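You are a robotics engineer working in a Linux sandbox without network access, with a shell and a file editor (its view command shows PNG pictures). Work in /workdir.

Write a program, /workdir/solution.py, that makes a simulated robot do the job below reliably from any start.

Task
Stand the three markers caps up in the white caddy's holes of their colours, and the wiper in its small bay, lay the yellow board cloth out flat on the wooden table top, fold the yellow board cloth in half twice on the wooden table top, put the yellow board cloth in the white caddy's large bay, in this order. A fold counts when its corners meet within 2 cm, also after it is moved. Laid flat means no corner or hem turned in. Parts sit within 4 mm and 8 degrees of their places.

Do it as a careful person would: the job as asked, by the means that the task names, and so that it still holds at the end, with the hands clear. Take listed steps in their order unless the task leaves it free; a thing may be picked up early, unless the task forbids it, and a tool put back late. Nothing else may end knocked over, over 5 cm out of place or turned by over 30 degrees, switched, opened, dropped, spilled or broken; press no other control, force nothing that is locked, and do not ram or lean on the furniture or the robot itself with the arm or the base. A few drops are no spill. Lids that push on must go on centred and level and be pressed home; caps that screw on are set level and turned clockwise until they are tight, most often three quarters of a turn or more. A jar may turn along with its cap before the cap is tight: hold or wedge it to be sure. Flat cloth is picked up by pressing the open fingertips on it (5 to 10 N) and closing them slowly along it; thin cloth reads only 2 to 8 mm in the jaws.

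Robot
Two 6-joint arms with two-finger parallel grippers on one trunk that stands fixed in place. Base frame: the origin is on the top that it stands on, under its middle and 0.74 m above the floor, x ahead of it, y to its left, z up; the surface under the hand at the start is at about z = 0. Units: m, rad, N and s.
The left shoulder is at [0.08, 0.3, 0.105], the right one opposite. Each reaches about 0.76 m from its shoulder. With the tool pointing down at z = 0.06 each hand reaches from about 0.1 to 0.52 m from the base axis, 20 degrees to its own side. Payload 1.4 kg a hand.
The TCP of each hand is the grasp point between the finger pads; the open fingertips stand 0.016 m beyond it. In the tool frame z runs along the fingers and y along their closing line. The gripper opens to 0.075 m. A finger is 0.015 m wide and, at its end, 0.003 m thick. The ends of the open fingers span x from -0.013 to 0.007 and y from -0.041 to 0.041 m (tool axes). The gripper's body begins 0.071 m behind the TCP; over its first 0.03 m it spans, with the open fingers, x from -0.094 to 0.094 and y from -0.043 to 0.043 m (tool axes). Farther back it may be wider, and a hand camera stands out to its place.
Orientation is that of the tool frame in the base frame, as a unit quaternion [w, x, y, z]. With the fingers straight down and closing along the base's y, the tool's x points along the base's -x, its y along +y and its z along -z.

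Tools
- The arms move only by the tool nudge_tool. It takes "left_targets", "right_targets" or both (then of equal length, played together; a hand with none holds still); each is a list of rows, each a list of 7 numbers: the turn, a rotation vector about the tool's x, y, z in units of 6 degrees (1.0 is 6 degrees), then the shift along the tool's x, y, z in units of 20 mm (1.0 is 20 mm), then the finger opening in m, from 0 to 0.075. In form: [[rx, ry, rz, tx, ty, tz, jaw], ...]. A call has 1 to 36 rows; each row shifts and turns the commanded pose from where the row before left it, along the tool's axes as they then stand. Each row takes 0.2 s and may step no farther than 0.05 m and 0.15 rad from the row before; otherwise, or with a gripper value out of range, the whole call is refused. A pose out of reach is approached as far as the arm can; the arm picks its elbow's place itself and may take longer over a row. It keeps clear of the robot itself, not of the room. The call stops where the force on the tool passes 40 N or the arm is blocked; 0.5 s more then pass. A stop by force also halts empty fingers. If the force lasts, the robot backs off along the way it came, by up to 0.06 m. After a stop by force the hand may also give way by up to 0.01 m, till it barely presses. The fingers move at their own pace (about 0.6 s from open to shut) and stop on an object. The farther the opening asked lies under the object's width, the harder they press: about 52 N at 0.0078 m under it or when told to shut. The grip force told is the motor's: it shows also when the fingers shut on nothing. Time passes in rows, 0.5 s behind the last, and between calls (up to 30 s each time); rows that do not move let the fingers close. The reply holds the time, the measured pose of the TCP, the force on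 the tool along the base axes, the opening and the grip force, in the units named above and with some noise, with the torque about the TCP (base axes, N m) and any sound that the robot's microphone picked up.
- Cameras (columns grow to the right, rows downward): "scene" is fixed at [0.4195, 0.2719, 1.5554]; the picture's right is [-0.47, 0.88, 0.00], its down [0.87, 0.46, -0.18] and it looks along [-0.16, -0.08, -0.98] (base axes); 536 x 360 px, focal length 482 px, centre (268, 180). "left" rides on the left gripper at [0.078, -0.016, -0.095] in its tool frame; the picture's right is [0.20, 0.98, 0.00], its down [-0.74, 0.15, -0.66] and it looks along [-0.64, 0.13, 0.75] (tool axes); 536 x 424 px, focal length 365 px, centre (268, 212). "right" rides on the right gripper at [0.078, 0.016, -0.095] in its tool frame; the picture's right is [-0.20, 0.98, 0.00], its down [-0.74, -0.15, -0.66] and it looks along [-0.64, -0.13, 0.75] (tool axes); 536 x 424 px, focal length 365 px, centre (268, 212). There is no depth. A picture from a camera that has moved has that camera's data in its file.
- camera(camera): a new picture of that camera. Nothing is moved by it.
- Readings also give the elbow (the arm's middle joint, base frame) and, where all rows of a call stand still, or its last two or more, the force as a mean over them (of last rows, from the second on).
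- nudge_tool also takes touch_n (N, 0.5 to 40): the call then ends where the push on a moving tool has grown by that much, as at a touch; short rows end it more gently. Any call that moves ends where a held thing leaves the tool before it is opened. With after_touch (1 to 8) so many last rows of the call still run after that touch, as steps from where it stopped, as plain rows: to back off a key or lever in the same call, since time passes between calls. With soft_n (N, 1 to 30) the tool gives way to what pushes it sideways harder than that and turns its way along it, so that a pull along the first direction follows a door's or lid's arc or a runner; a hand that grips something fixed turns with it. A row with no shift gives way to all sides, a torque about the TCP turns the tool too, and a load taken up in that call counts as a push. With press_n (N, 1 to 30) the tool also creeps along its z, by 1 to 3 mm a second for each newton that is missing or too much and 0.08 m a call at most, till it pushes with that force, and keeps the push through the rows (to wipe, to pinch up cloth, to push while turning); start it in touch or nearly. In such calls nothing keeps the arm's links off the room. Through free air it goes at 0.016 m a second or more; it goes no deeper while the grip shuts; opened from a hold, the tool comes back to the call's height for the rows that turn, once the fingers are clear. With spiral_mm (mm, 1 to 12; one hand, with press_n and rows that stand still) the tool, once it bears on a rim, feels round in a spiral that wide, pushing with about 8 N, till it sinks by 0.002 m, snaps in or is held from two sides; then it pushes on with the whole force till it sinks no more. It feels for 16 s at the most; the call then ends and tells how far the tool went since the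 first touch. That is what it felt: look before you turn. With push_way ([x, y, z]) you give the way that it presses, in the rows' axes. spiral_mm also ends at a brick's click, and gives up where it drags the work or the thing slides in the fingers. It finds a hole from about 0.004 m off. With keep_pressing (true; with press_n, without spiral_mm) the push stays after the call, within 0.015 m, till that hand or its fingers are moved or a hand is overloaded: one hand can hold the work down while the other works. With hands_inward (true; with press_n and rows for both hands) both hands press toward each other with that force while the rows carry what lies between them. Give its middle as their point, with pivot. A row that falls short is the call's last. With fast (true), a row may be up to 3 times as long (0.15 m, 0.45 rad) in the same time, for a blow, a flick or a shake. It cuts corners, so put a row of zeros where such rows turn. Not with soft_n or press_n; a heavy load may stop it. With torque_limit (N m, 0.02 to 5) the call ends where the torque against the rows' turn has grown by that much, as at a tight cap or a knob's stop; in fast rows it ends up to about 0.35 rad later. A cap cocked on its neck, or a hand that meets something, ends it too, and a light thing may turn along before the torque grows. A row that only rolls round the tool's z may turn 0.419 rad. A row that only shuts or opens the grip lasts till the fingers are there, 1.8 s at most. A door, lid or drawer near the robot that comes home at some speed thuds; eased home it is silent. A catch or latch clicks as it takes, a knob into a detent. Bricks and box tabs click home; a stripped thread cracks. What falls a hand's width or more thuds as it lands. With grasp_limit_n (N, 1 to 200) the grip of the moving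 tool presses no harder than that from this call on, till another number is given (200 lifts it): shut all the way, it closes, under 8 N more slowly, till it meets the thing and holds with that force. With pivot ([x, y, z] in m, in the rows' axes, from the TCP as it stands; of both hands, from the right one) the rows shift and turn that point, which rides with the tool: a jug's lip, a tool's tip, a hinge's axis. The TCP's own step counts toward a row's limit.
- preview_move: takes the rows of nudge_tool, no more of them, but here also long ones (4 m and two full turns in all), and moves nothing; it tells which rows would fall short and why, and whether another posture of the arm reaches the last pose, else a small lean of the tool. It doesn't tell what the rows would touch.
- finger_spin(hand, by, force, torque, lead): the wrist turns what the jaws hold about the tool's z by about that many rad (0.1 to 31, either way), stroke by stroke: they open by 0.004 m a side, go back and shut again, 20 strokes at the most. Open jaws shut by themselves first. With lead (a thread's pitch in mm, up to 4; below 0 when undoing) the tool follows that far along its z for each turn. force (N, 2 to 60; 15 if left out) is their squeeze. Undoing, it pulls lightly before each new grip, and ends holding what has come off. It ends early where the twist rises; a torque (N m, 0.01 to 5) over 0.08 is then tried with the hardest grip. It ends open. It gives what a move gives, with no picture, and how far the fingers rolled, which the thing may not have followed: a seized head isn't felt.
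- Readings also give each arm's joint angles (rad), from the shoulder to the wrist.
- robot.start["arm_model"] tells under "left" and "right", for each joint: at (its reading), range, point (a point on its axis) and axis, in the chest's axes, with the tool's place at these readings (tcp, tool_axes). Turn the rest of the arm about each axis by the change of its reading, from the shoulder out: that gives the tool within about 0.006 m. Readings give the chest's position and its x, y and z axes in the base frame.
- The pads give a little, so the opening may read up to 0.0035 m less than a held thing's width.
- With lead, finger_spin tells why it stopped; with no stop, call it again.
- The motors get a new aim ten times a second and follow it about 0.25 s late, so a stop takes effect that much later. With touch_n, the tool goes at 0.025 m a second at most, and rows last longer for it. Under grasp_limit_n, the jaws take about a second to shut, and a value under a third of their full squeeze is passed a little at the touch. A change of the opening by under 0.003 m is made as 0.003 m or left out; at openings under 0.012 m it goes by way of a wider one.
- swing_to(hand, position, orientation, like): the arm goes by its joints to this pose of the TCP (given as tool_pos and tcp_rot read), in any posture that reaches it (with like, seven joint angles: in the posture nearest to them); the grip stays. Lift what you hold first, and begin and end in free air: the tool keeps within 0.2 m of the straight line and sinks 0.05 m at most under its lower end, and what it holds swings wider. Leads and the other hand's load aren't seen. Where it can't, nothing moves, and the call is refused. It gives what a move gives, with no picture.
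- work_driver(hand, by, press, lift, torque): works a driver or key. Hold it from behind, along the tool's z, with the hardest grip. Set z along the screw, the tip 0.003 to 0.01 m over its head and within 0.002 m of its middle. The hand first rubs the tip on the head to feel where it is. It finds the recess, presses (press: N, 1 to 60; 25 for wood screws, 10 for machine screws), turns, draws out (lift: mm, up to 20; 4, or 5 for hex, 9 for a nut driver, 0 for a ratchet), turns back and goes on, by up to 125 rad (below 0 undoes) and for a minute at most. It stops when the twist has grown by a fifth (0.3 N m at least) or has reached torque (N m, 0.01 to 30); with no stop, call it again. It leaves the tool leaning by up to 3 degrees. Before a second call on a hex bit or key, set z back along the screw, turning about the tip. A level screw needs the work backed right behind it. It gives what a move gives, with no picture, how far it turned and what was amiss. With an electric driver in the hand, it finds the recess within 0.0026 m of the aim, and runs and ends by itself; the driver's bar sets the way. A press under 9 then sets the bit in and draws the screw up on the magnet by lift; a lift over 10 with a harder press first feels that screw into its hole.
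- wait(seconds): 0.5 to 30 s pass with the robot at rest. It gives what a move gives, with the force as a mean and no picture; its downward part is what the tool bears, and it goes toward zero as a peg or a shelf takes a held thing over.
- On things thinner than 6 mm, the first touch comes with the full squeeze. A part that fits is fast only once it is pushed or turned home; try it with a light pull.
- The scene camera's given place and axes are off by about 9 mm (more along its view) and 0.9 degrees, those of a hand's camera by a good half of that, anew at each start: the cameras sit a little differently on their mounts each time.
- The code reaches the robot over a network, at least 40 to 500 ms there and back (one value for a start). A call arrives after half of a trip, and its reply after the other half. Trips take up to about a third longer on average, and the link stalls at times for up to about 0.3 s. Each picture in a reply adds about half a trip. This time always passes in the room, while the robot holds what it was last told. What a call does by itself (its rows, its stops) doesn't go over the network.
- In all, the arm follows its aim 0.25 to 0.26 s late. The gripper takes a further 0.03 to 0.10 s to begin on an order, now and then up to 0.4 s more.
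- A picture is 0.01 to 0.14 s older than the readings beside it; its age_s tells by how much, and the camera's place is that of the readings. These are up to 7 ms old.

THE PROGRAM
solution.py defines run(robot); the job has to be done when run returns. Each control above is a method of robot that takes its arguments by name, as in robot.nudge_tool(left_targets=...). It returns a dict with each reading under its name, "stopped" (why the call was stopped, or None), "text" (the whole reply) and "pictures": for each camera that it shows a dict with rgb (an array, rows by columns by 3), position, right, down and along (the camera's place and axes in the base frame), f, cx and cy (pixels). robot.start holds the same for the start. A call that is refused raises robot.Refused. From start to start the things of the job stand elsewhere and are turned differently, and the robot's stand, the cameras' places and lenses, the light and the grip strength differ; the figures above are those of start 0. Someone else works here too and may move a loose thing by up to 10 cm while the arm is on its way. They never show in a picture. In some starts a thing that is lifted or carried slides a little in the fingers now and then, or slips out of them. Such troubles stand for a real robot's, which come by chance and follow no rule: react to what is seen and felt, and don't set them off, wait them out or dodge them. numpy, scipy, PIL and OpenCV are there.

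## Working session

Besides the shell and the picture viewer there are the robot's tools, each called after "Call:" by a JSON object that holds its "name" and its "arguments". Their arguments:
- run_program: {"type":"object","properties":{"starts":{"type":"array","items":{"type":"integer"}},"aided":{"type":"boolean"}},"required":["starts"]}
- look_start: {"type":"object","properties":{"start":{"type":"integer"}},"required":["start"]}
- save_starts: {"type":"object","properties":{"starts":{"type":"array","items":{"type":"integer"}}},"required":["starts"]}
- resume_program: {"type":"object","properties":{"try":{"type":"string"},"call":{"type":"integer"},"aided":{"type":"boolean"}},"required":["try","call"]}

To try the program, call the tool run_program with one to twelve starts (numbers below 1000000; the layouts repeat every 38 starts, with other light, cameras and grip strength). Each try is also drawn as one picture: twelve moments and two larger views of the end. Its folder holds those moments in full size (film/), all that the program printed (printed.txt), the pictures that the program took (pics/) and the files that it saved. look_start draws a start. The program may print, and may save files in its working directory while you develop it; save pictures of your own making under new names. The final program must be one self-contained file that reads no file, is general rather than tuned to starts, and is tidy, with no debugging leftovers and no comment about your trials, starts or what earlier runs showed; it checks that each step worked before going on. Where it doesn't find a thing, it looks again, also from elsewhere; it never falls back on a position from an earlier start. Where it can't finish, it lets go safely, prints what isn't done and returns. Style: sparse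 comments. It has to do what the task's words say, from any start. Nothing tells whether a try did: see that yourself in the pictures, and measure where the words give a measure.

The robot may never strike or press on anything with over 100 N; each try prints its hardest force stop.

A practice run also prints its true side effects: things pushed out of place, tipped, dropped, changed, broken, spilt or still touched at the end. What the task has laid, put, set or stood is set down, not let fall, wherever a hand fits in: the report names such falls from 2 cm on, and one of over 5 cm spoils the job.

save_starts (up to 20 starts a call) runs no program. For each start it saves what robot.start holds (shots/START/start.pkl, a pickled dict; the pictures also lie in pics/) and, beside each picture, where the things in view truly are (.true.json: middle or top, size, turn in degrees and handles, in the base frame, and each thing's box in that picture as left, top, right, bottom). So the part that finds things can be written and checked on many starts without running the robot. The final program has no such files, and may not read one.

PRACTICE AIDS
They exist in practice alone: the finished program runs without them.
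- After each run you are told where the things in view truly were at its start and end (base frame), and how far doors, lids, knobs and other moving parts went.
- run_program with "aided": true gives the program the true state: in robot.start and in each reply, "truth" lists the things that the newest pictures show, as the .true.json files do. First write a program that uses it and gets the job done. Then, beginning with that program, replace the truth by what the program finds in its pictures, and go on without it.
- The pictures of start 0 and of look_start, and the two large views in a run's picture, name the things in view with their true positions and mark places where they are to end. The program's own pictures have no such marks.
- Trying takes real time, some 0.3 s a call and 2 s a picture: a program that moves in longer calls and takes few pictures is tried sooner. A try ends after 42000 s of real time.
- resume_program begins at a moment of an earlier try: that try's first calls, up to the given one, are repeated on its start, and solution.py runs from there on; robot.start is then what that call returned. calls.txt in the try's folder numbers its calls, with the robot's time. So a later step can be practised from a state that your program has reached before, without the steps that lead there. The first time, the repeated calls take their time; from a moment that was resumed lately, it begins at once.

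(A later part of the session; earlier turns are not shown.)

```bash
cd /workdir && sed -n 520,960p solution.py
```

```text
class Blob:
    def __init__(self, pixels, camera, z):
        self.pixels, self.cut = pixels, False
        self.outline = camera.on_plane(pixels, z)
        moments = cv2.moments(np.float32(self.outline[:, :2] * 1000))
        total = max(moments["m00"], 1e-6)
        self.area = total * 1e-6
        self.centre = np.array([moments["m10"] / total / 1000, moments["m01"] / total / 1000, z])
        self.axis = 0.5 * np.arctan2(2 * moments["mu11"], moments["mu20"] - moments["mu02"])


class Plan:
    """A grid on the table, for top views."""

    def __init__(self, x_range, y_range, step):
        self.step, self.origin = step, np.array([x_range[0], y_range[0]])
        self.x, self.y = np.meshgrid(np.arange(*x_range, step), np.arange(*y_range, step))

    def draw(self, view, image, z=0.0, outside=0.0):
        return sample(image, view.camera.project(np.stack([self.x, self.y, np.full_like(self.x, z)], -1)), outside)

    def to_table(self, cells):
        return np.asarray(cells, float) * self.step + self.origin

    def to_cells(self, points):
        return (np.asarray(points, float)[..., :2] - self.origin) / self.step


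def colour_cast(views):
    """What light and camera add to the log colours, taken from the table's wood."""
    plan = Plan((0.1, 0.45), (-0.1, 0.55), 0.005)
    logs = np.concatenate([plan.draw(v, np.log(v.grey + 4))[plan.draw(v, v.clear) > 0.99] for v in views])
    chroma = logs - logs[:, 1:2]
    typical = np.median(chroma, 0)
    for _ in range(5):
        typical = np.median(chroma[np.linalg.norm(chroma - typical, axis=1) < 0.15], 0)
    return typical - WOOD


def match_edges(view, image, camera, points, tangents, reach):
    """For each model point in sight, the strongest edge within reach pixels along its normal."""
    pixels = camera.project(points)
    along = camera.project(points + 1e-3 * tangents) - pixels
    along /= np.linalg.norm(along, axis=1, keepdims=True) + 1e-9
    normals = along[:, ::-1] * [-1, 1]
    steps = np.arange(-reach - 1, reach + 1.01, 0.5)
    lines = pixels[:, None] + normals[:, None] * steps[None, :, None]
    profiles = sum(sample(image, lines + k * along[:, None]) for k in (-2, 0, 2)).reshape(*lines.shape[:2], -1) / 3
    slope = np.linalg.norm(profiles[:, 2:] - profiles[:, :-2], axis=2)
    left, middle, right = slope[:, :-2], slope[:, 1:-1], slope[:, 2:]
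    steps = steps[2:-2]
    usable = sample(view.clear, lines) > 0.99
    score = middle * np.exp(-0.5 * (steps / reach) ** 2) * (middle >= left) * (middle > right)
    score *= usable[:, :-4] & usable[:, 4:]
    best = np.arange(len(points)), score.argmax(1)
    offset = steps[best[1]] + 0.25 * (left - right)[best] / np.minimum((left - 2 * middle + right)[best], -1e-6)
    in_sight = usable[:, len(steps) // 2 + 2]
    good = in_sight & (score[best] > 0.035)
    return good, pixels + normals * offset[:, None], normals, int(in_sight.sum())


class Fit:
    """A thing's pose fitted to edges in pictures. spread is how far its six freedoms (turns, then shifts,
    in the axes of pivot) may be from the guess; model(eye) gives the edges that are seen from eye."""

    def __init__(self, sights, model, guess, spread, stages, pivot=None):
        pivot = guess if pivot is None else pivot
        spread, rest = np.array(spread, float), inverse(pivot) @ guess
        state = np.zeros(6)
        self.pose, self.share, self.count, self.covariance = guess, 0.0, 0, np.diag(spread ** 2)
        for colour, reach in stages:
            matches, total = [], 0
            for view, camera in sights:
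                points, tangents = model(apply(inverse(self.pose), camera.position))
                image = view.log if colour is None else view.likeness(colour)
                good, pixels, normals, seen = match_edges(view, image, camera, apply(self.pose, points),
                                                          tangents @ self.pose[:3, :3].T, reach)
                matches.append((camera, points[good], pixels[good], normals[good]))
                total += seen
            if sum(len(m[1]) for m in matches) < 10:
                self.share, self.count = 0.0, 0
                return

            def misses(x):
                pose = pivot @ twist(x * spread) @ rest
                return np.concatenate([((c.project(apply(pose, p)) - u) * n).sum(1) for c, p, u, n in matches])

            scale = reach / 4
            for _ in range(5):
                miss = misses(state)
                weight = 1 / (1 + (miss / scale) ** 2) / (2 * scale) ** 2
                jacobian = np.array([misses(state + 1e-3 * e) - miss for e in np.eye(6)]).T / 1e-3
                normal = jacobian.T * weight @ jacobian + np.eye(6)
                state = state - np.linalg.solve(normal, jacobian.T * weight @ miss + state)
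            self.pose = pivot @ twist(state * spread) @ rest
            self.count = int((np.abs(misses(state)) < 0.9).sum())
            self.share = self.count / max(total, 1)
            self.covariance = np.linalg.inv(normal) * np.outer(spread, spread)


def segments(pairs, spacing):
    points, tangents = [], []
    for a, b in np.array(pairs, float):
        count = max(2, int(distance(a, b) / spacing))
        points.append(a + (b - a) * (np.arange(count)[:, None] + 1) / (count + 1))
        tangents.append(np.tile(unit(b - a), (count, 1)))
    return np.concatenate(points), np.concatenate(tangents)


def arc(centre, radius, first, second, angles):
    cos, sin = np.cos(angles)[:, None], np.sin(angles)[:, None]
    return centre + radius * (cos * first + sin * second), cos * second - sin * first


def joined(parts):
    return tuple(np.concatenate(column) for column in zip(*parts))


# The caddy's frame: origin under its middle, x from the holes toward the large bay.
RIM_TOP, DECK_TOP, BLOCK_TOP, BAY_FLOOR = 0.0264, 0.0151, 0.05, 0.005
CADDY_HALF = np.array([0.153, 0.097])
LARGE_BAY, BAY_HALF = np.array([0.0565, 0.0, BAY_FLOOR]), 0.093
SMALL_BAY = np.array([-0.0728, 0.0, BAY_FLOOR])
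HOLES, RING_RADIUS = np.array([[-0.1308, y, BLOCK_TOP] for y in (-0.06, 0.0, 0.06)]), 0.0175
CADDY_SOLIDS = np.array([
    [(-0.04, -0.097, 0), (0.153, -0.0932, RIM_TOP)], [(-0.04, 0.0932, 0), (0.153, 0.097, RIM_TOP)],
    [(-0.04, -0.097, 0), (-0.036, 0.097, RIM_TOP)], [(0.148, -0.097, 0), (0.153, 0.097, RIM_TOP)],
    [(-0.153, -0.097, 0), (-0.1085, 0.097, BLOCK_TOP)], [(-0.1033, -0.097, 0), (-0.096, 0.097, DECK_TOP)],
    [(-0.1033, -0.097, 0), (-0.04, -0.0575, DECK_TOP)], [(-0.1033, 0.0575, 0), (-0.04, 0.097, DECK_TOP)]])

# A marker's frame: origin at its foot, x toward its cap.
MARKER_LENGTH, MARKER_RADIUS, TOP_RADIUS = 0.134, 0.0092, 0.0066
BAND_FROM, BAND_TO, CAP_FROM, TAPER_FROM = 0.0315, 0.05, 0.088, 0.122
CAP_MIDDLE, BAND_MIDDLE = (CAP_FROM + MARKER_LENGTH) / 2, (BAND_FROM + BAND_TO) / 2

# The wiper's frame: origin under its middle, x along it.
WIPER_HALF = np.array([0.056, 0.021])
WIPER_TOP, FELT_TOP, WIPER_ROUNDING = 0.0286, 0.0046, 0.003

FREE = [0.08] * 3 + [0.03] * 3
CALIBRATED = [0.015] * 3 + [0.01] * 3
NEARBY = [0.02, 0.03, 0.1, 0.01, 0.01, 0.003]
ON_TABLE = [0.002, 0.002, 0.2, 0.02, 0.02, 0.001]
ON_SOMETHING = [0.15, 0.15, 0.2, 0.02, 0.02, 0.008]


def rectangle(x0, x1, y, z):
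    corners = [(x0, -y, z), (x1, -y, z), (x1, y, z), (x0, y, z)]
    return list(zip(corners, corners[1:] + corners[:1]))


def ring_edges(eye=None):
    return joined(arc(hole, RING_RADIUS, *np.eye(3)[:2], np.arange(24) * np.pi / 12) for hole in HOLES)


def caddy_edges(eye):
    lines = (rectangle(-0.04, 0.153, 0.097, RIM_TOP) + rectangle(-0.036, 0.148, 0.0932, RIM_TOP)[1::2]
             + rectangle(-0.153, -0.1085, 0.097, BLOCK_TOP) + rectangle(-0.096, -0.0513, 0.0575, DECK_TOP)
             + [rectangle(-0.1033, -0.04, 0.097, DECK_TOP)[k] for k in (0, 2, 3)])
    points, tangents = joined([segments(lines, 0.008), ring_edges()])
    crossings = (CADDY_SOLIDS[None] + [[3e-4], [-3e-4]] - points[:, None, None]) / (eye - points + 1e-9)[:, None, None]
    enter, leave = crossings.min(2).max(2), crossings.max(2).min(2)
    seen = ~((enter < leave) & (leave > 0) & (enter < 1)).any(1)
    return points[seen], tangents[seen]


def marker_axes(eye):
    facing = unit(eye * [0, 1, 1])
    return np.array([1.0, 0, 0]), facing, np.cross([1.0, 0, 0], facing)


def marker_edges(eye):
    axis, facing, side = marker_axes(eye)
    grazing = np.arccos(min(MARKER_RADIUS / np.linalg.norm(eye[1:]), 1.0))
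    lines = []
    for sign in (-1, 1):
        out = MARKER_RADIUS * (np.cos(grazing) * facing + sign * np.sin(grazing) * side)
        lines.append((axis * 0.006 + out, axis * TAPER_FROM + out))
    near = np.linspace(-0.75, 0.75, 15) * grazing
    circles = [arc(axis * s, MARKER_RADIUS, facing, side, near) for s in (BAND_FROM, BAND_TO, CAP_FROM)]
    circles.append(arc(axis * 0.001, MARKER_RADIUS - 0.0007, facing, side, near))
    top = np.linspace(-1.2, 1.2, 15) + (np.pi if eye[0] > MARKER_LENGTH else 0)
    return joined([segments(lines, 0.005), *circles, arc(axis * MARKER_LENGTH, TOP_RADIUS, facing, side, top)])


def marker_paint(eye):
    """Points on and beside a marker, +1 where it is coloured and -1 where it is not."""
    axis, facing, side = marker_axes(eye)
    along = np.arange(0.004, MARKER_LENGTH, 0.004)
    painted = np.where(((along > BAND_FROM) & (along < BAND_TO)) | (along > CAP_FROM), 1.0, -1.0)
    parts = [(np.outer(along, axis) + MARKER_RADIUS * (np.cos(a) * facing + np.sin(a) * side), painted) for a in (-0.7, 0, 0.7)]
    cap = np.outer(along[along > CAP_FROM], axis)
    parts += [(cap + sign * side * (MARKER_RADIUS + 0.002), -np.ones(len(cap))) for sign in (-1, 1)]
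    beyond = np.pi if eye[0] > MARKER_LENGTH else 0
    for radius, gap, label in ((TOP_RADIUS - 0.002, -0.001, 1), (TOP_RADIUS + 0.002, 0.001, -1)):
        points = arc(axis * (MARKER_LENGTH + gap), radius, facing, side, np.linspace(-1, 1, 9) + beyond)[0]
        parts.append((points, np.full(9, label)))
    return joined(parts)


def wiper_edges(eye):
    """The outline of the wiper's orange shell, a box with rounded edges."""
    middle = np.array([0, 0, (WIPER_TOP + FELT_TOP) / 2])
    half = np.r_[WIPER_HALF, (WIPER_TOP - FELT_TOP) / 2] - WIPER_ROUNDING
    lines = []
    for k, axis in enumerate(np.eye(3)):
        for first in np.eye(3)[(k + 1) % 3] * [[1], [-1]]:
            for second in np.eye(3)[(k + 2) % 3] * [[1], [-1]]:
                centre = middle + (first + second) * half
                if ((eye - centre) @ first > WIPER_ROUNDING) != ((eye - centre) @ second > WIPER_ROUNDING):
                    out = unit(np.cross(axis, eye - centre))
                    out *= WIPER_ROUNDING * np.sign(out @ (first + second))
                    lines.append((centre + out - axis * half, centre + out + axis * half))
    return segments(lines, 0.003)


def find_rings(view, colour):
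    """The middles of the patches of a colour that lie on white. From afar their holes may not show."""
    white, likeness, found = view.likeness("white"), view.likeness(colour), []
    for blob in view.blobs(colour, BLOCK_TOP, 1e-4, 6e-3):
        middle = view.camera.project(blob.centre)
        spokes = blob.pixels - middle
        around = middle + 1.1 * spokes + 1.5 * spokes / (np.linalg.norm(spokes, axis=1, keepdims=True) + 1e-9)
        hollow = sample(likeness, middle + 0.85 * spokes).mean() - sample(likeness, middle + 0.2 * spokes).mean()
        if not blob.cut and np.mean(sample(white, around) > 0.4) > (0.25 if hollow > 0.1 else 0.75):
            found.append(blob.centre)
    return found


def rough_caddy(view):
    """The caddy's pose and the colours of its holes from its row of three rings, or None."""
    row, least = None, 0.03
    for trio in product(*([(colour, ring) for ring in find_rings(view, colour)] for colour in COLOURS)):
        for k in range(3):
            a, b, c = trio[k - 1][1], trio[k][1], trio[k - 2][1]
            misfit = 2 * distance((a + c) / 2, b) + 0.7 * abs(distance(a, c) - 0.12)
            if misfit < least:
                row, least = [trio[k - 1], trio[k], trio[k - 2]], misfit
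    if row is None:
        return None
    white, options = view.likeness("white") * view.clear, []
    for rings in (row, row[::-1]):
        yaw = bearing(rings[2][1] - rings[0][1]) - np.pi / 2
        pose = flat_frame(*(rings[1][1] - HOLES[1, 0] * heading(yaw))[:2], yaw)
        inside = [(x, y, 0.01) for x in np.linspace(-0.09, 0.12, 12) for y in np.linspace(-0.07, 0.07, 8)]
        options.append((sample(white, view.camera.project(apply(pose, inside))).mean(), pose, [r[0] for r in rings]))
    return max(options, key=lambda option: option[0])[1:]


def caddy_at_rings(view, guess, colours):
    """The guess, moved onto those of its rings that are in sight."""
    pairs = []
    for colour, hole in zip(colours, apply(guess, HOLES)):
        rings = sorted(find_rings(view, colour), key=lambda ring: distance(ring, hole))
        if rings and distance(rings[0], hole) < 0.13:
            pairs.append((hole, rings[0]))
    if not pairs:
        return guess
    holes, rings = np.transpose(pairs, (1, 0, 2))
    turn = bearing(rings[-1] - rings[0]) - bearing(holes[-1] - holes[0])
    return frame(at_height(rings.mean(0), 0), rot(turn * UP)) @ shifted(guess, -at_height(holes.mean(0), 0))


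def fit_caddy(view, guess, search=False, spread=FREE):
    """The caddy as this view sees it. With search, the guess is only good at the rings."""
    sights = [(view, view.camera)]
    if not search:
        return Fit(sights, caddy_edges, guess, spread, [(None, r) for r in (8, 5, 3, 2)], view.camera.pose)
    pivot = guess @ frame(HOLES[1], np.eye(3))
    rings = Fit(sights, ring_edges, guess, FREE, [(None, r) for r in (8, 6, 4, 3, 2)], pivot).pose
    pivot = rings @ frame(HOLES[1], np.eye(3))
    starts = [pivot @ twist([0, tilt, 0, 0, 0, 0]) @ inverse(pivot) @ rings for tilt in rad([0, -1.5, 1.5, -3, 3])]
    return max((fit_caddy(view, start) for start in starts), key=lambda fit: fit.count)


def rough_marker(view, colour, caddy, z=0.0):
    """The pose of a marker that lies at this height, from its cap and its band, or None."""
    blobs = [b for b in view.blobs(colour, z + MARKER_RADIUS, 8e-5, 3e-3) if not on_holes(caddy, b.centre)]
    white, camera = view.likeness("white"), view.camera
    best, least = None, 0.02
    for cap in blobs:
        for band in blobs:
            misfit = abs(distance(cap.centre, band.centre) - (CAP_MIDDLE - BAND_MIDDLE))
            if cap.area > 1.25 * band.area and cap.area > 3e-4 and not cap.cut and misfit < least:
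                between = band.centre + np.outer([0.3, 0.4, 0.5], cap.centre - band.centre)
                if sample(white, camera.project(between)).mean() > 0.4:
                    best, least = (cap, band), misfit
    if best is None:
        return None
    yaw = bearing(best[0].centre - best[1].centre)
    foot = (best[0].centre + best[1].centre - heading(yaw) * (CAP_MIDDLE + BAND_MIDDLE)) / 2
    return flat_frame(foot[0], foot[1], yaw, z + MARKER_RADIUS)


def on_holes(caddy, point):
    x, y, _ = apply(inverse(caddy), point)
    return abs(x - HOLES[0, 0]) < 0.035 and abs(y) < 0.11


def fit_marker(view, colour, guess, spread):
    stages = [(colour, 8), (colour, 5), (None, 4), (None, 2), (None, 2)]
    return Fit([(view, view.camera)], marker_edges, guess, [1e-4, *spread[1:]], stages, guess @ frame([0.09, 0, 0], np.eye(3)))


def held_marker(view, colour, guess):
    """The fit, in the tool's frame, of the marker between the jaws; it may have slid or turned there."""
    camera = view.tool_camera

    def fit(pose):
        return Fit([(view, camera)], marker_edges, pose, [1e-4, 0.04, 0.01, 0.004, 0.002, 0.003],
                   [(None, r) for r in (6, 4, 2, 2)], pose @ frame([0.1, 0, 0], np.eye(3)))

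    fits = [fit(guess)]
    if fits[0].share < 0.8:
        likeness = (view.likeness(colour) - 0.4) * view.clear
        points, labels = marker_paint(apply(inverse(guess), camera.position))
        shifts = np.array([(x, 0, z) for x in np.arange(-0.024, 0.025, 0.002) for z in np.arange(-0.008, 0.009, 0.002)])
        for angle in rad(np.arange(-30, 31, 3)):
            turned = twist([0, angle, 0, 0, 0, 0]) @ guess
            scores = sample(likeness, camera.project(apply(turned, points) + shifts[:, None])) @ labels
            fits.append(fit(shifted(turned, shifts[scores.argmax()])))
    return max(fits, key=lambda fit: fit.share * min(fit.count, 35))


def rough_wiper(view, z=0.0):
    blobs = [b for b in view.blobs("orange", z + 0.022, 2e-3, 0.014) if not b.cut or b.area > 4.5e-3]
    if not blobs:
        return None
    blob = max(blobs, key=lambda b: b.area)
    return flat_frame(*blob.centre[:2], blob.axis, z)


def fit_wiper(view, guess, spread, camera=None):
    stages = [("orange", r) for r in (14, 10, 6, 3)] + [(None, 2), (None, 2)]
    return Fit([(view, camera or view.camera)], wiper_edges, guess, spread, stages)


def lying(rough, fit):
    """The pose of a thing that lies on the table or, if that does not fit well, on something else."""
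    best, merit = None, 0.0
    for z in (0.0, 0.008, 0.02, 0.035):
        guess = rough(z)
        if guess is not None and merit < 0.8:
            result = fit(guess, ON_SOMETHING if z else ON_TABLE)
            if result.share > merit + 0.05:
                best, merit = result.pose, result.share
    if best is None:
        raise Setback("a thing has moved")
    return best


def unpack(pose):
    return np.r_[rotvec(pose[:3, :3]), pose[:3, 3]]


class Calibration:
    """Fits the arms' joint offsets and camera mounts, and the caddy's pose, to views of it and of the open fingers."""

    ARM_SPREAD = [0.008, 0.008, 0.012] + [0.04] * 3 + [0.002] * 3 + [0.007] * 3 + [0.004] * 3
    SPREAD = np.array(2 * ARM_SPREAD + [0.004, 0.004, 0.3, 0.1, 0.1, 0.002])
    NOISE = np.diag(np.r_[[rad(0.15)] * 3, [0.001] * 3] ** 2)

    def __init__(self, arms, caddy):
        self.arms, self.guess, self.caddy = arms, caddy, caddy
        self.state = np.zeros(len(self.SPREAD))
        self.sightings, self.rings, self.tips = [], [], {}
        self.backdrops = {arm: [] for arm in arms}

    def add_edges(self, view, search=False):
        fit = fit_caddy(view, self.caddy, search)
        if fit.share > 0.62:
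            whiten = np.linalg.cholesky(np.linalg.inv(fit.covariance + self.NOISE)).T
            self.sightings.append((view, inverse(view.camera.pose) @ fit.pose, whiten))

    def add_rings(self, view, colours):
        for colour, hole in zip(colours, HOLES):
            expected = view.camera.project(apply(self.caddy, hole))
            pixels = sorted(map(view.camera.project, find_rings(view, colour)), key=lambda pixel: distance(pixel, expected))
            if pixels and distance(pixels[0], expected) < 130:
                self.rings.append((view, hole, pixels[0]))

    def add_fingers(self, view):
        """Only the fingers stay dark in all pictures."""
        self.backdrops[view.arm].append(view.grey.max(2))
        brightness = np.float32(np.percentile(self.backdrops[view.arm], 80, axis=0))
        for sign in (-1, 1):
            point = finger_points(FINGERTIP, view.width, sign)
            pixel = find_fingertip(brightness, Camera(view.arm.given_mount, view.picture).project(point))
            if pixel is not None:
                self.tips[view.arm, sign] = view, point, pixel

    def split(self, state):
        """Whatever the offsets, the tool's position is about right in the rest posture."""
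        values, arms = state * self.SPREAD, {}
        for arm, part in zip(self.arms, values[:-6].reshape(2, -1)):
            strayed = arm.links(arm.at, np.r_[part[:6], 0, 0, 0])[0][:3, 3] - arm.home[:3, 3]
            arms[arm] = np.r_[part[:6], part[6:9] - strayed], arm.given_mount @ twist(part[9:])
        return arms, self.guess @ twist(values[-6:])

    def misses(self, state):
        arms, caddy = self.split(state)
        eyes = {view: inverse(caddy) @ view.arm.correction(view.joints, arms[view.arm][0]) @ view.read_pose @ arms[view.arm][1]
                for view in {entry[0] for entry in self.sightings + self.rings}}
        edges = [whiten @ unpack(seen @ eyes[view]) for view, seen, whiten in self.sightings]
        rings = [(Camera(eyes[view], view.picture).project(hole) - pixel) / 2 for view, hole, pixel in self.rings]
        tips = [Camera(arms[view.arm][1], view.picture).project(point) - pixel for view, point, pixel in self.tips.values()]
        return np.concatenate([*edges, *rings, *tips, state])

    def solve(self):
        """Updates the arms and returns each view's misfit, in units of its noise."""
        result = least_squares(self.misses, self.state, loss="soft_l1", f_scale=2.0, ftol=1e-3, max_nfev=20)
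        self.state = result.x
        arms, self.caddy = self.split(self.state)
        for arm in self.arms:
            arm.offsets, arm.mount = arms[arm]
        return np.sqrt(np.mean(result.fun[:6 * len(self.sightings)].reshape(-1, 6) ** 2, 1))


# Joint readings from which each hand's camera sees the caddy; the first joint counts from the caddy's bearing.
CADDY_POSTURES = {
    "left": [[0.73, -0.28, 2.33, 0.67, 2.73, -1.47], [0.47, 0.12, 1.74, 1.36, 2.15, -0.2], [-0.19, 0.3, 1.36, 1.33, 1.48, -1.36],
             [-0.17, 0.5, 1.17, 1.39, 1.71, 0.68], [-0.88, 0.28, 1.67, 1.16, 0.63, 0.23], [-0.83, -0.28, 1.95, 0.83, 1.03, 1.76]],
    "right": [[-0.06, 0.61, 0.97, 0.6, 2.06, -1.83], [-0.27, 0.55, 1.16, 0.51, 1.42, -1.84], [-0.25, 0.5, 1.45, -0.07, 1.54, -1.91],
              [-0.34, 0.85, 1.15, -0.04, 0.47, 1.53]]}


class Bench:
    """Finds the things on the table."""

    def __init__(self, robot):
        self.body = Body(robot)
        self.left, self.right = self.body.left, self.body.right
        self.casts, self.views = {}, []
        self.caddy, self.hole_colours = None, None

    def look(self, arm=None):
        name = "scene" if arm is None else arm.side
        picture = self.body.call("camera", camera=name)["pictures"][name]
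        if name not in self.casts:
```

```bash
cd /workdir && sed -n 960,1420p solution.py
```

```text
        if name not in self.casts:
            self.casts[name] = colour_cast([View(picture, arm)])
        view = View(picture, arm, self.casts[name])
        self.views = [view] + self.views[:9]
        return view

    def look_over(self, arm, point, yaw=None, back=0.04):
        yaw = bearing(point - arm.base) if yaw is None else yaw
        out = at_height(point, 0) - back * heading(yaw) - arm.base
        place = arm.base + unit(out) * max(np.linalg.norm(out), 0.13) + 0.125 * UP
        self.body.travel({arm: arm.within_reach(self.body.over_posts(pointing(place, yaw)))})
        return self.look(arm)

    def search(self, name, spot, colours):
        """What spot finds in the newest views or in new ones of the whole table. Patches of its colours are looked at first."""
        arm, views, visited = self.left, list(self.views), [UP]
        places = [arm.base + reach * heading(rad(angle))
                  for reach, angles in ((0.3, (-15, 20, 55, -50, 85)), (0.18, (70, 10, -50)), (0.4, (-55, -25, 5, 35, 65))) for angle in angles]
        for _ in range(24):
            for view in views:
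                found = spot(view)
                if found is not None:
                    return found
            clues = [blob.centre for view in views for colour in colours for blob in view.blobs(colour, 0.012, 2.5e-4, 6e-3)]
            places = [clue for clue in clues if 0.12 < distance(clue, arm.base) < 0.5 and clue[1] > 0 and not self.is_placed(clue)] + places
            places = [place for place in places if min(distance(place, other) for other in visited) > 0.035]
            if not places:
                break
            visited.append(places[0])
            arm.jaw = JAW_OPEN
            views = [self.look_over(arm, places[0], back=0.075), self.look()]
        raise Failed(f"the {name} was not found")

    def is_placed(self, point):
        return self.caddy is not None and on_holes(self.caddy, point)

    def survey(self):
        """Finds the caddy and calibrates both arms on it."""
        for _ in range(3):
            self.body.park(self.right)
            self.views = []
            first = self.look_over(self.left, self.left.base + 0.3 * heading(rad(-35)))
            self.look()
            rough, self.hole_colours = self.search("caddy", rough_caddy, ["green"])
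            calibration = Calibration([self.left, self.right], rough)
            views = self.circle_caddy(calibration, first)
            views += self.circle_caddy(calibration, self.look_over(self.right, self.right.base + 0.42 * heading(rad(65))))
            self.body.park(self.right)
            calibration.solve()
            calibration.sightings, calibration.rings = [], []
            for view in views:
                calibration.add_edges(view)
            if np.sum(calibration.solve() < 2.5) >= len(views) - 1:
                self.caddy = calibration.caddy
                return
        raise Failed("the caddy could not be measured")

    def circle_caddy(self, calibration, first):
        arm, views = first.arm, []
        calibration.add_fingers(first)
        calibration.solve()
        for posture in CADDY_POSTURES[arm.side]:
            self.body.travel({arm: posture + np.eye(6)[0] * bearing(calibration.caddy[:3, 3] - arm.base) * arm.axes[0, 2]})
            views.append(self.look(arm))
            calibration.add_fingers(views[-1])
            calibration.add_rings(views[-1], self.hole_colours)
            calibration.solve()
            calibration.add_edges(views[-1], search=len(views) < 3)
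        return views

    def caddy_in(self, view):
        """The caddy's pose as this view sees it, or None."""
        view = view.without("orange").without("yellow")
        fit = fit_caddy(view, self.caddy, spread=CALIBRATED)
        if fit.share < 0.55:
            guess = caddy_at_rings(view, self.caddy, self.hole_colours)
            others = [fit_caddy(view, guess, spread=CALIBRATED), fit_caddy(view, guess, search=True)]
            fit = max(zip([fit] + others, (0.05, 0.05, -0.1)), key=lambda pair: pair[0].share + pair[1])[0]
        if fit.share < 0.42 or fit.count < 30:
            return None
        if distance(fit.pose[:3, 3], self.caddy[:3, 3]) > 0.008:
            old, self.caddy = self.caddy, flat_frame(*fit.pose[:2, 3], bearing(fit.pose[:3, 0]))
            self.body.posts = [apply(self.caddy @ inverse(old), post) for post in self.body.posts]
        return fit.pose


MARKER_GRIP, MARKER_LEAN, WIPER_LEAN, WIPER_ROLL = 0.097, rad(20), rad(14), rad(6.5)
FEELING = [0.0012 * np.sqrt(k) * heading(2.4 * k + 1.6) for k in range(11)]
SIDEWAYS = np.array([-0.7, 0.5, 1.5, 1.0, 0.4, 1.3])


def marker_grasp(marker, along=MARKER_GRIP, flip=0.0, lean=MARKER_LEAN):
    return marker @ pointing([along, 0, MARKER_RADIUS], np.pi + flip, lean)


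def upright(foot, held, yaw):
    """The tool pose, pointing along yaw, that stands the held marker on this spot."""
    axes = pointing(foot, yaw + np.pi, MARKER_LEAN - np.pi / 2)[:3, :3]
    tilt = np.cross(axes @ held[:3, 0], UP)
    axes = rot(unit(tilt) * np.arcsin(np.linalg.norm(tilt))) @ axes
    return frame(foot - axes @ held[:3, 3], axes)


def wiper_grasp(wiper):
    return wiper @ pointing([-0.01, 0, 0.031], 0.0, WIPER_LEAN)


def above(pose, *heights):
    return [shifted(pose, height * UP) for height in heights]


class Parts:
    """Puts the markers and the wiper into the caddy with the left hand."""

    def __init__(self, bench):
        self.bench, self.body, self.arm = bench, bench.body, bench.left
        self.taken_at, self.aims = None, cycle(FEELING)

    def lower(self, goal, force=6):
        """Goes to the goal unless something is in the way; tells how far above it the tool stopped."""
        self.body.go(self.arm, goal, speed=0.04, touch_n=force)
        return self.arm.position[2] - goal[2, 3]

    def take(self, grasp, width):
        self.body.settle(self.arm, shifted(grasp, 0.02 * UP), 0.002, 2)
        if self.lower(grasp) > 0.006:
            raise Setback("something is in the way")
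        self.body.grip({self.arm: 0.0})
        self.taken_at = self.arm.pose
        if abs(self.arm.width - width) > 0.0045:
            raise Setback("the grip missed")

    def release(self, jaw):
        self.body.grip({self.arm: min(jaw, JAW_OPEN)})
        self.arm.load, self.taken_at = np.zeros((0, 3)), None

    def put_back(self):
        """Sets whatever is still held down where it came from."""
        arm = self.arm
        if self.taken_at is not None and arm.width > 0.008:
            with suppress(Setback):
                if distance(arm.position, self.taken_at[:3, 3]) > 0.02:
                    self.body.travel({arm: shifted(self.taken_at, 0.05 * UP)})
                    self.lower(self.taken_at)
        self.release(max(arm.width + 0.018, 0.036))

    def repeat(self, name, move, is_done):
        for _ in range(10):
            try:
                move()
                if is_done():
                    return
            except Setback:
                self.put_back()
            self.bench.views = []
            self.bench.look()
        raise Failed(f"the {name} could not be put in its place")

    def find_marker(self, colour):
        bench = self.bench
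        marker = bench.search(f"{colour} marker", lambda view: rough_marker(view, colour, bench.caddy), [colour])
        self.arm.jaw = JAW_OPEN
        view = bench.look_over(self.arm, apply(marker, [MARKER_LENGTH / 2, 0, 0]), back=0.06)
        return lying(partial(rough_marker, view, colour, bench.caddy), partial(fit_marker, view, colour))

    def take_marker(self, colour, marker, *how):
        """Returns the marker's pose in the hand."""
        arm = self.arm
        arm.jaw = 0.036
        self.body.go(arm, *above(marker_grasp(marker, *how), 0.07, 0.028))
        fit = fit_marker(self.bench.look(arm), colour, marker, NEARBY)
        if fit.share < 0.55:
            raise Setback("the marker has moved")
        self.take(marker_grasp(fit.pose, *how), 2 * MARKER_RADIUS)
        held = inverse(arm.pose) @ fit.pose
        axis = unit(held[:3, 0] * [1, 0, 1])
        arm.load = held[None, :3, 3]
        return frame(held[:3, 3] * [1, 0, 1], np.c_[axis, [0, 1, 0], np.cross(axis, [0, 1, 0])])

    def free_places(self):
        """Poses on the bare table in which a marker is easy to take, the roomiest first."""
        self.bench.look()
        room = np.float32(ndimage.distance_transform_edt(top_view(self.bench.views[:2], ["wood"], 0.0)[0] > 0.5) * TABLE.step)
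        axis = np.outer(np.linspace(0, MARKER_LENGTH, 8), [1, 0, 0])
        places = [flat_frame(*(self.arm.base + reach * heading(angle) + MARKER_GRIP * heading(angle + turn))[:2], angle + turn + np.pi, MARKER_RADIUS)
                  for turn in rad([0, 35, -35, 75, -75]) for angle in rad(np.arange(20, -61, -10)) for reach in (0.25, 0.29)]
        return sorted(places, key=lambda place: -min(sample(room, TABLE.to_cells(apply(place, axis))).min(), 0.04))

    def move_marker(self, colour, marker):
        """Lays a marker that lies awkwardly down again where it is easy to take."""
        arm, places = self.arm, self.free_places()
        for lean, along, flip in product(rad([0, 15, -15, 30]), (0.067, 0.04, 0.1, 0.02), (0, np.pi)):
            if self.body.allows(arm, above(marker_grasp(marker, along, flip, lean), 0.07, 0.0)):
                goals = (marker_grasp(place, along, flip, lean) for place in places)
                goal = next((goal for goal in goals if arm.solve(shifted(goal, 0.05 * UP), margin=0.1) is not None), None)
                if goal is not None:
                    self.take_marker(colour, marker, along, flip, lean)
                    self.taken_at = goal
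                    self.put_back()
                    self.bench.look_over(arm, goal[:3, 3])
                    return
        raise Setback("the marker cannot be reached")

    def pick_marker(self, colour):
        marker = self.find_marker(colour)
        if not self.body.allows(self.arm, above(marker_grasp(marker), 0.07, 0.0)):
            self.move_marker(colour, marker)
            marker = self.find_marker(colour)
        return self.take_marker(colour, marker)

    def hole_approach(self, hole, held):
        """The way to point, and the joint readings over the hole, that leave the wrist the most room."""
        arm, options = self.arm, []
        square = bearing(self.bench.caddy[:3, 0])
        seed = SIDEWAYS + np.eye(6)[0] * bearing(hole - arm.base) * arm.axes[0, 2]
        for turn in rad(np.arange(-24, 49, 4)):
            ends = [arm.solve(upright(at_height(hole, z), held, square + turn), seed) for z in (0.11, 0.0, BLOCK_TOP + 0.025)]
            if all(joints is not None for joints in ends):
                room = min(np.minimum(ends - arm.limits[:, 0], arm.limits[:, 1] - ends).min(), 0.4)
                options.append((room - 0.4 * abs(turn), square + turn, ends[-1]))
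        if not options:
            raise Setback("a hole is out of reach")
        return max(options, key=lambda option: option[0])[1:]

    def insert_marker(self, colour, held):
        bench, arm = self.bench, self.arm
        hole = HOLES[bench.hole_colours.index(colour)]
        yaw, joints = self.hole_approach(apply(bench.caddy, hole), held)
        self.body.travel({arm: joints})
        for _ in range(8):
            view = bench.look(arm)
            fit, caddy = held_marker(view, colour, held), bench.caddy_in(view)
            if arm.width < 0.012 or caddy is None:
                break
            held, mouth = fit.pose, apply(caddy, hole)
            arm.load = held[None, :3, 3]
            goal = upright(mouth + UP * 0.007, held, yaw)
            if self.body.miss(arm, goal) > 0.0017 or abs(arm.position[2] - goal[2, 3]) > 0.005:
                self.body.settle(arm, goal)
            elif self.lower(shifted(goal, -UP * (BLOCK_TOP + 0.005)), 5) > 0.012:
                self.body.go(arm, shifted(goal, UP * 0.008), speed=0.06)
            else:
                self.release(0.046)
                self.body.posts.append(at_height(mouth, MARKER_LENGTH + BAY_FLOOR))
                self.body.go(arm, shifted(arm.pose, UP * 0.07))
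                return
        raise Setback("the marker did not go in")

    def caddy_views(self, point):
        """Views of a point of the caddy: from where the hand is, then from two places before it."""
        yield self.bench.look(self.arm)
        self.arm.jaw = JAW_OPEN
        for turn in (0.0, -0.5):
            way = bearing(apply(self.bench.caddy, point) - self.arm.base) + turn
            yield self.bench.look_over(self.arm, apply(self.bench.caddy, point) - 0.13 * heading(way), way)

    def marker_stands(self, colour):
        foot = at_height(HOLES[self.bench.hole_colours.index(colour)], BAY_FLOOR)
        for view in self.caddy_views(foot):
            guess = self.bench.caddy @ frame(foot, rot([0, -np.pi / 2, 0]))
            fit = fit_marker(view, colour, guess, [0, 0.05, 0.05, 0.003, 0.005, 0.005])
            if fit.count >= 20 and sample(view.likeness(colour), view.camera.project(apply(fit.pose, [[CAP_MIDDLE, 0, 0]]))) > 0.5:
                return True
        return False

    def stand_marker(self, colour):
        self.repeat(f"{colour} marker", lambda: self.insert_marker(colour, self.pick_marker(colour)), lambda: self.marker_stands(colour))

    def pick_wiper(self):
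        """Returns the wiper's pose in the hand."""
        bench, arm = self.bench, self.arm
        wiper = bench.search("wiper", rough_wiper, ["orange"])
        arm.jaw = JAW_OPEN
        out = bearing(wiper[:3, 3] - arm.base)
        view = bench.look_over(arm, wiper[:3, 3], out + wrap(bearing(wiper[:3, 0]) - out, np.pi))
        wiper = lying(partial(rough_wiper, view), partial(fit_wiper, view))
        wiper = wiper @ flat_frame(0, 0, np.pi * (wiper[:3, 0] @ heading(out) < 0))
        arm.jaw = 0.057
        self.body.go(arm, shifted(wiper_grasp(wiper), 0.03 * UP))
        fit = fit_wiper(bench.look(arm), wiper, NEARBY)
        if fit.share < 0.55:
            raise Setback("the wiper has moved")
        self.take(wiper_grasp(fit.pose), 2 * WIPER_HALF[1] - 0.002)
        held = inverse(arm.pose) @ fit.pose
        arm.load = apply(held, [[-WIPER_HALF[0], 0, 0], [WIPER_HALF[0], 0, 0]])
        return frame(held[:3, 3] * [1, 0, 1], pointing(UP, 0, WIPER_LEAN)[:3, :3].T)

    def seat_wiper(self, held):
        """The wiper goes in slightly rolled, which keeps the hand off the markers."""
        bench, arm, caddy = self.bench, self.arm, self.bench.caddy
        out = bearing(apply(caddy, SMALL_BAY) - arm.base) - bearing(caddy[:3, 0])
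        seat, aim = frame(SMALL_BAY + 0.001 * UP, rot([0, WIPER_ROLL, 0]) @ rot(np.sign(wrap(out)) * np.pi / 2 * UP)), next(self.aims)

        def over(height, aside=0.0):
            return caddy @ shifted(seat, aim + [aside, 0, height]) @ inverse(held)

        self.body.go(arm, arm.within_reach(shifted(arm.pose, 0.06 * UP), arm.joints), arm.within_reach(over(0.05, 0.06)))
        self.body.go(arm, over(0.032, 0.006), speed=0.1)
        for attempt in range(30):
            view = bench.look(arm)
            if arm.width < 0.03:
                break
            held = fit_wiper(view, held, [0.01, 0.08, 0.01, 0.008, 0.002, 0.004], view.tool_camera).pose
            seen = bench.caddy_in(view)
            caddy = caddy if seen is None else seen
            goal = over(0.017)
            if self.body.miss(arm, goal) > (0.0016, 0.0026)[attempt % 3 == 2] or abs(arm.position[2] - goal[2, 3]) > 0.005:
                self.body.settle(arm, goal, 0.0013, 2)
            elif self.lower(over(-0.003)) > 0.008:
                aim = next(self.aims)
                self.body.go(arm, over(0.025), speed=0.06)
            else:
                self.release(arm.width + 0.009)
                self.press_home(over(WIPER_TOP - apply(inverse(held), FINGERTIP)[2]))
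                self.body.go(arm, arm.within_reach(over(0.04, 0.05)))
                return
        raise Setback("the wiper did not go in")

    def press_home(self, touch):
        """Feels for the wiper's back with the fingertips, and rubs it to and fro if it stands proud."""
        arm = self.arm
        self.body.go(arm, shifted(touch, 0.016 * UP), speed=0.05)
        self.body.grip({arm: 0.024})
        if self.lower(shifted(touch, -0.002 * UP), 5) > 0.006:
            self.body.play({arm: [arm.read_pose @ frame([0, 0.005 * k, 0], np.eye(3)) for k in (1, 2, 1, 0, -1, -2, -1, 0)]}, press_n=4)
        is_proud = arm.position[2] - touch[2, 3] > 0.004
        self.body.go(arm, shifted(arm.pose, 0.03 * UP), speed=0.08)
        if is_proud:
            raise Setback("the wiper stands proud")

    def wiper_sits(self):
        for view in self.caddy_views(SMALL_BAY):
            caddy = self.bench.caddy_in(view)
            if caddy is not None:
                seat = caddy @ flat_frame(*SMALL_BAY[:2], np.pi / 2, BAY_FLOOR)
                fit = fit_wiper(view, seat, [0.05, 0.05, 0.05, 0.004, 0.004, 0.004])
                if fit.count >= 20 and distance(fit.pose[:3, 3], seat[:3, 3]) < 0.007:
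                    return True
        return False

    def stow_wiper(self):
        self.repeat("wiper", lambda: self.seat_wiper(self.pick_wiper()), self.wiper_sits)


CLOTH_SIDE = 0.295
TABLE = Plan((-0.05, 0.65), (-0.3, 0.9), 0.002)


def top_view(views, colours, z):
    """How like the colours each cell of the table is, and how far off the nearest camera that saw it was."""
    total, weights = 0, 1e-9
    for view in views:
        eye = view.camera.position
        weight = (TABLE.draw(view, view.clear, z) > 0.99) / ((TABLE.x - eye[0]) ** 2 + (TABLE.y - eye[1]) ** 2 + eye[2] ** 2) ** 4
        total = total + weight * TABLE.draw(view, np.max([view.likeness(colour) for colour in colours], 0), z)
        weights = weights + weight
    return total / weights, np.float32(weights ** -0.125)


def line_strength(image):
    fine = image - cv2.GaussianBlur(image, (0, 0), 2.5)
    return np.max([np.hypot(*(cv2.filter2D(fine, -1, cv2.getGaborKernel((25, 25), 1.3, angle, 6, 0.3, phase)) for phase in (0, np.pi / 2)))
                   for angle in rad(np.arange(0, 180, 15))], 0)


def in_sight(fence, spot):
    """The cells that have no fence between them and this cell of the diagonal."""
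    cells = np.indices(fence.shape)
    return ~np.any([fence[tuple(np.int32(cells + share * (spot - cells) + 0.5))] for share in np.linspace(0, 1, 120)], 0)


def corner_spread(view, corner, inward, thickness):
    """How far apart the corners of a stack of cloth are. Hems show as fine lines, which fence off the top layer."""
    steps = np.arange(-0.03, 0.062, 0.0005)
    cells = corner + steps[:, None, None] * (rot(rad(45) * UP) @ inward) + steps[:, None] * (rot(rad(-45) * UP) @ inward)
    pixels = view.camera.project(cells)
    clear = sample(view.clear, pixels) > 0.99
    cloth = ndimage.binary_opening(clear & (sample(view.likeness("yellow"), pixels) > 0.5))
    if cloth.mean() < 0.15:
        return np.inf
    strength = line_strength(sample(view.log[..., :2].mean(2), pixels))
    lines = ndimage.label(clear & (strength > 2.5 * np.percentile(strength[cloth], 25)))[0]
    patches = ndimage.label(ndimage.binary_opening(clear & in_sight((lines > 0) & (np.bincount(lines.ravel())[lines] > 60), 165), iterations=3))[0]
    top = patches == np.bincount(patches[-45:, -45:].ravel(), minlength=2)[1:].argmax() + 1
    if np.sum(top & cloth) < 2000:
        return np.inf
    for _ in range(4):
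        level = ndimage.maximum_filter(np.where(top, strength, 0), 3)
        top |= (level > 0) & (strength > level)
    patches = ndimage.label(cloth | top)[0]
    outer, upper = ([cells[mask][np.argmin(cells[mask] @ rot(turn * UP) @ inward)] for turn in rad([-fan, 0, fan])]
                    for mask, fan in ((patches == patches[top][0], 28), (top, 20)))
    ray = corner - view.camera.position
    return max(distance(outer[0], outer[2]), *(distance(a + ray * thickness / ray[2], b) for a, b in product(upper, outer)))


class Corner:
    """A corner of the cloth's outline: its tip, the ways along its edges and into it, and where these edges would meet."""

    def __init__(self, tip, lines):
        self.tip, self.edges, self.apex = tip, [way for _, way in lines], crossing(lines)[0]
        self.inward = unit(sum(self.edges))
        self.is_square = abs(self.edges[0] @ self.edges[1]) < 0.35


class Outline:
    """The cloth's outline on the table, pieced together from views."""

    def __init__(self, views, z=0.002):
        yellow, ranges = top_view(views, ["yellow"], z)
        self.mask = cv2.morphologyEx(np.uint8(yellow > 0.5), cv2.MORPH_OPEN, np.ones((3, 3), np.uint8))
        contours = cv2.findContours(cv2.morphologyEx(self.mask, cv2.MORPH_CLOSE, np.ones((7, 7), np.uint8)),
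                                    cv2.RETR_EXTERNAL, cv2.CHAIN_APPROX_NONE)[0]
        cells = max(contours, key=cv2.contourArea)[:, 0] if contours else np.zeros((1, 2), np.int32)
        self.share = cv2.contourArea(cells) * (TABLE.step / CLOTH_SIDE) ** 2
        self.found = self.share > 0.015
        cells = ndimage.gaussian_filter1d(cells.astype(float), 1.0, axis=0, mode="wrap")
        closed = np.r_[cells, cells[:1]]
        lengths = np.r_[0, np.cumsum(np.linalg.norm(np.diff(closed, axis=0), axis=1))]
        cells = np.stack([np.interp(np.arange(0, lengths[-1] + 1e-6, 1.0), lengths, column) for column in closed.T], 1)
        self.points = np.c_[TABLE.to_table(cells), np.zeros(len(cells))]
        self.ranges = sample(cv2.dilate(ranges, np.ones((5, 5), np.uint8)), cells, 10.0)
        self.seen = self.ranges < 2

    def stretch(self, index, steps):
        return (index + steps) % len(self.points)

    def inward(self, index):
        behind, ahead = self.points[self.stretch(index, np.array([-12, 12]))]
        return unit(np.cross(ahead - behind, UP))

    def corner(self, index, steps=range(3, 20)):
        lines = []
        for sign in (-1, 1):
            points = self.points[self.stretch(index, sign * np.array(steps))]
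            way = np.linalg.svd(points - points.mean(0), full_matrices=False)[2][0]
            lines.append((points.mean(0), way * np.sign(way @ (points[-1] - points[0]))))
        return Corner(self.points[index], lines)

    def tip(self, way):
        """The corner that reaches farthest this way, or None if it is not in sight."""
        index = int(np.argmax(self.points @ way))
        return self.corner(index) if self.found and self.seen[self.stretch(index, np.arange(-4, 5))].all() else None

    def edge(self, near, inward, radius=0.03):
        """Where the outline crosses the line that runs inward through this point, or None."""
        offsets = self.points[self.seen] - at_height(near, 0)
        along = offsets[(np.abs(offsets @ np.cross(UP, inward)) < 0.012) & (np.abs(offsets @ inward) < radius)] @ inward
        return at_height(near, 0) + inward * np.median(along) if self.found and len(along) > 2 else None

    def quad(self, ahead):
        """The four outermost corners, for sides that run about along and across this way."""
        angle = rad(cv2.minAreaRect(np.float32(self.points[:, :2] * 1000))[2])
        ahead = heading(bearing(ahead) + wrap(angle - bearing(ahead), np.pi / 2))
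        return Quad(self, [int(np.argmax(self.points @ (x * ahead + y * np.cross(UP, ahead))))
                           for x, y in ((-1, 1), (-1, -1), (1, -1), (1, 1))])


def cloth_middle(view):
    outline = Outline([view])
    return outline.points.mean(0) if outline.share > 0.06 else None
```

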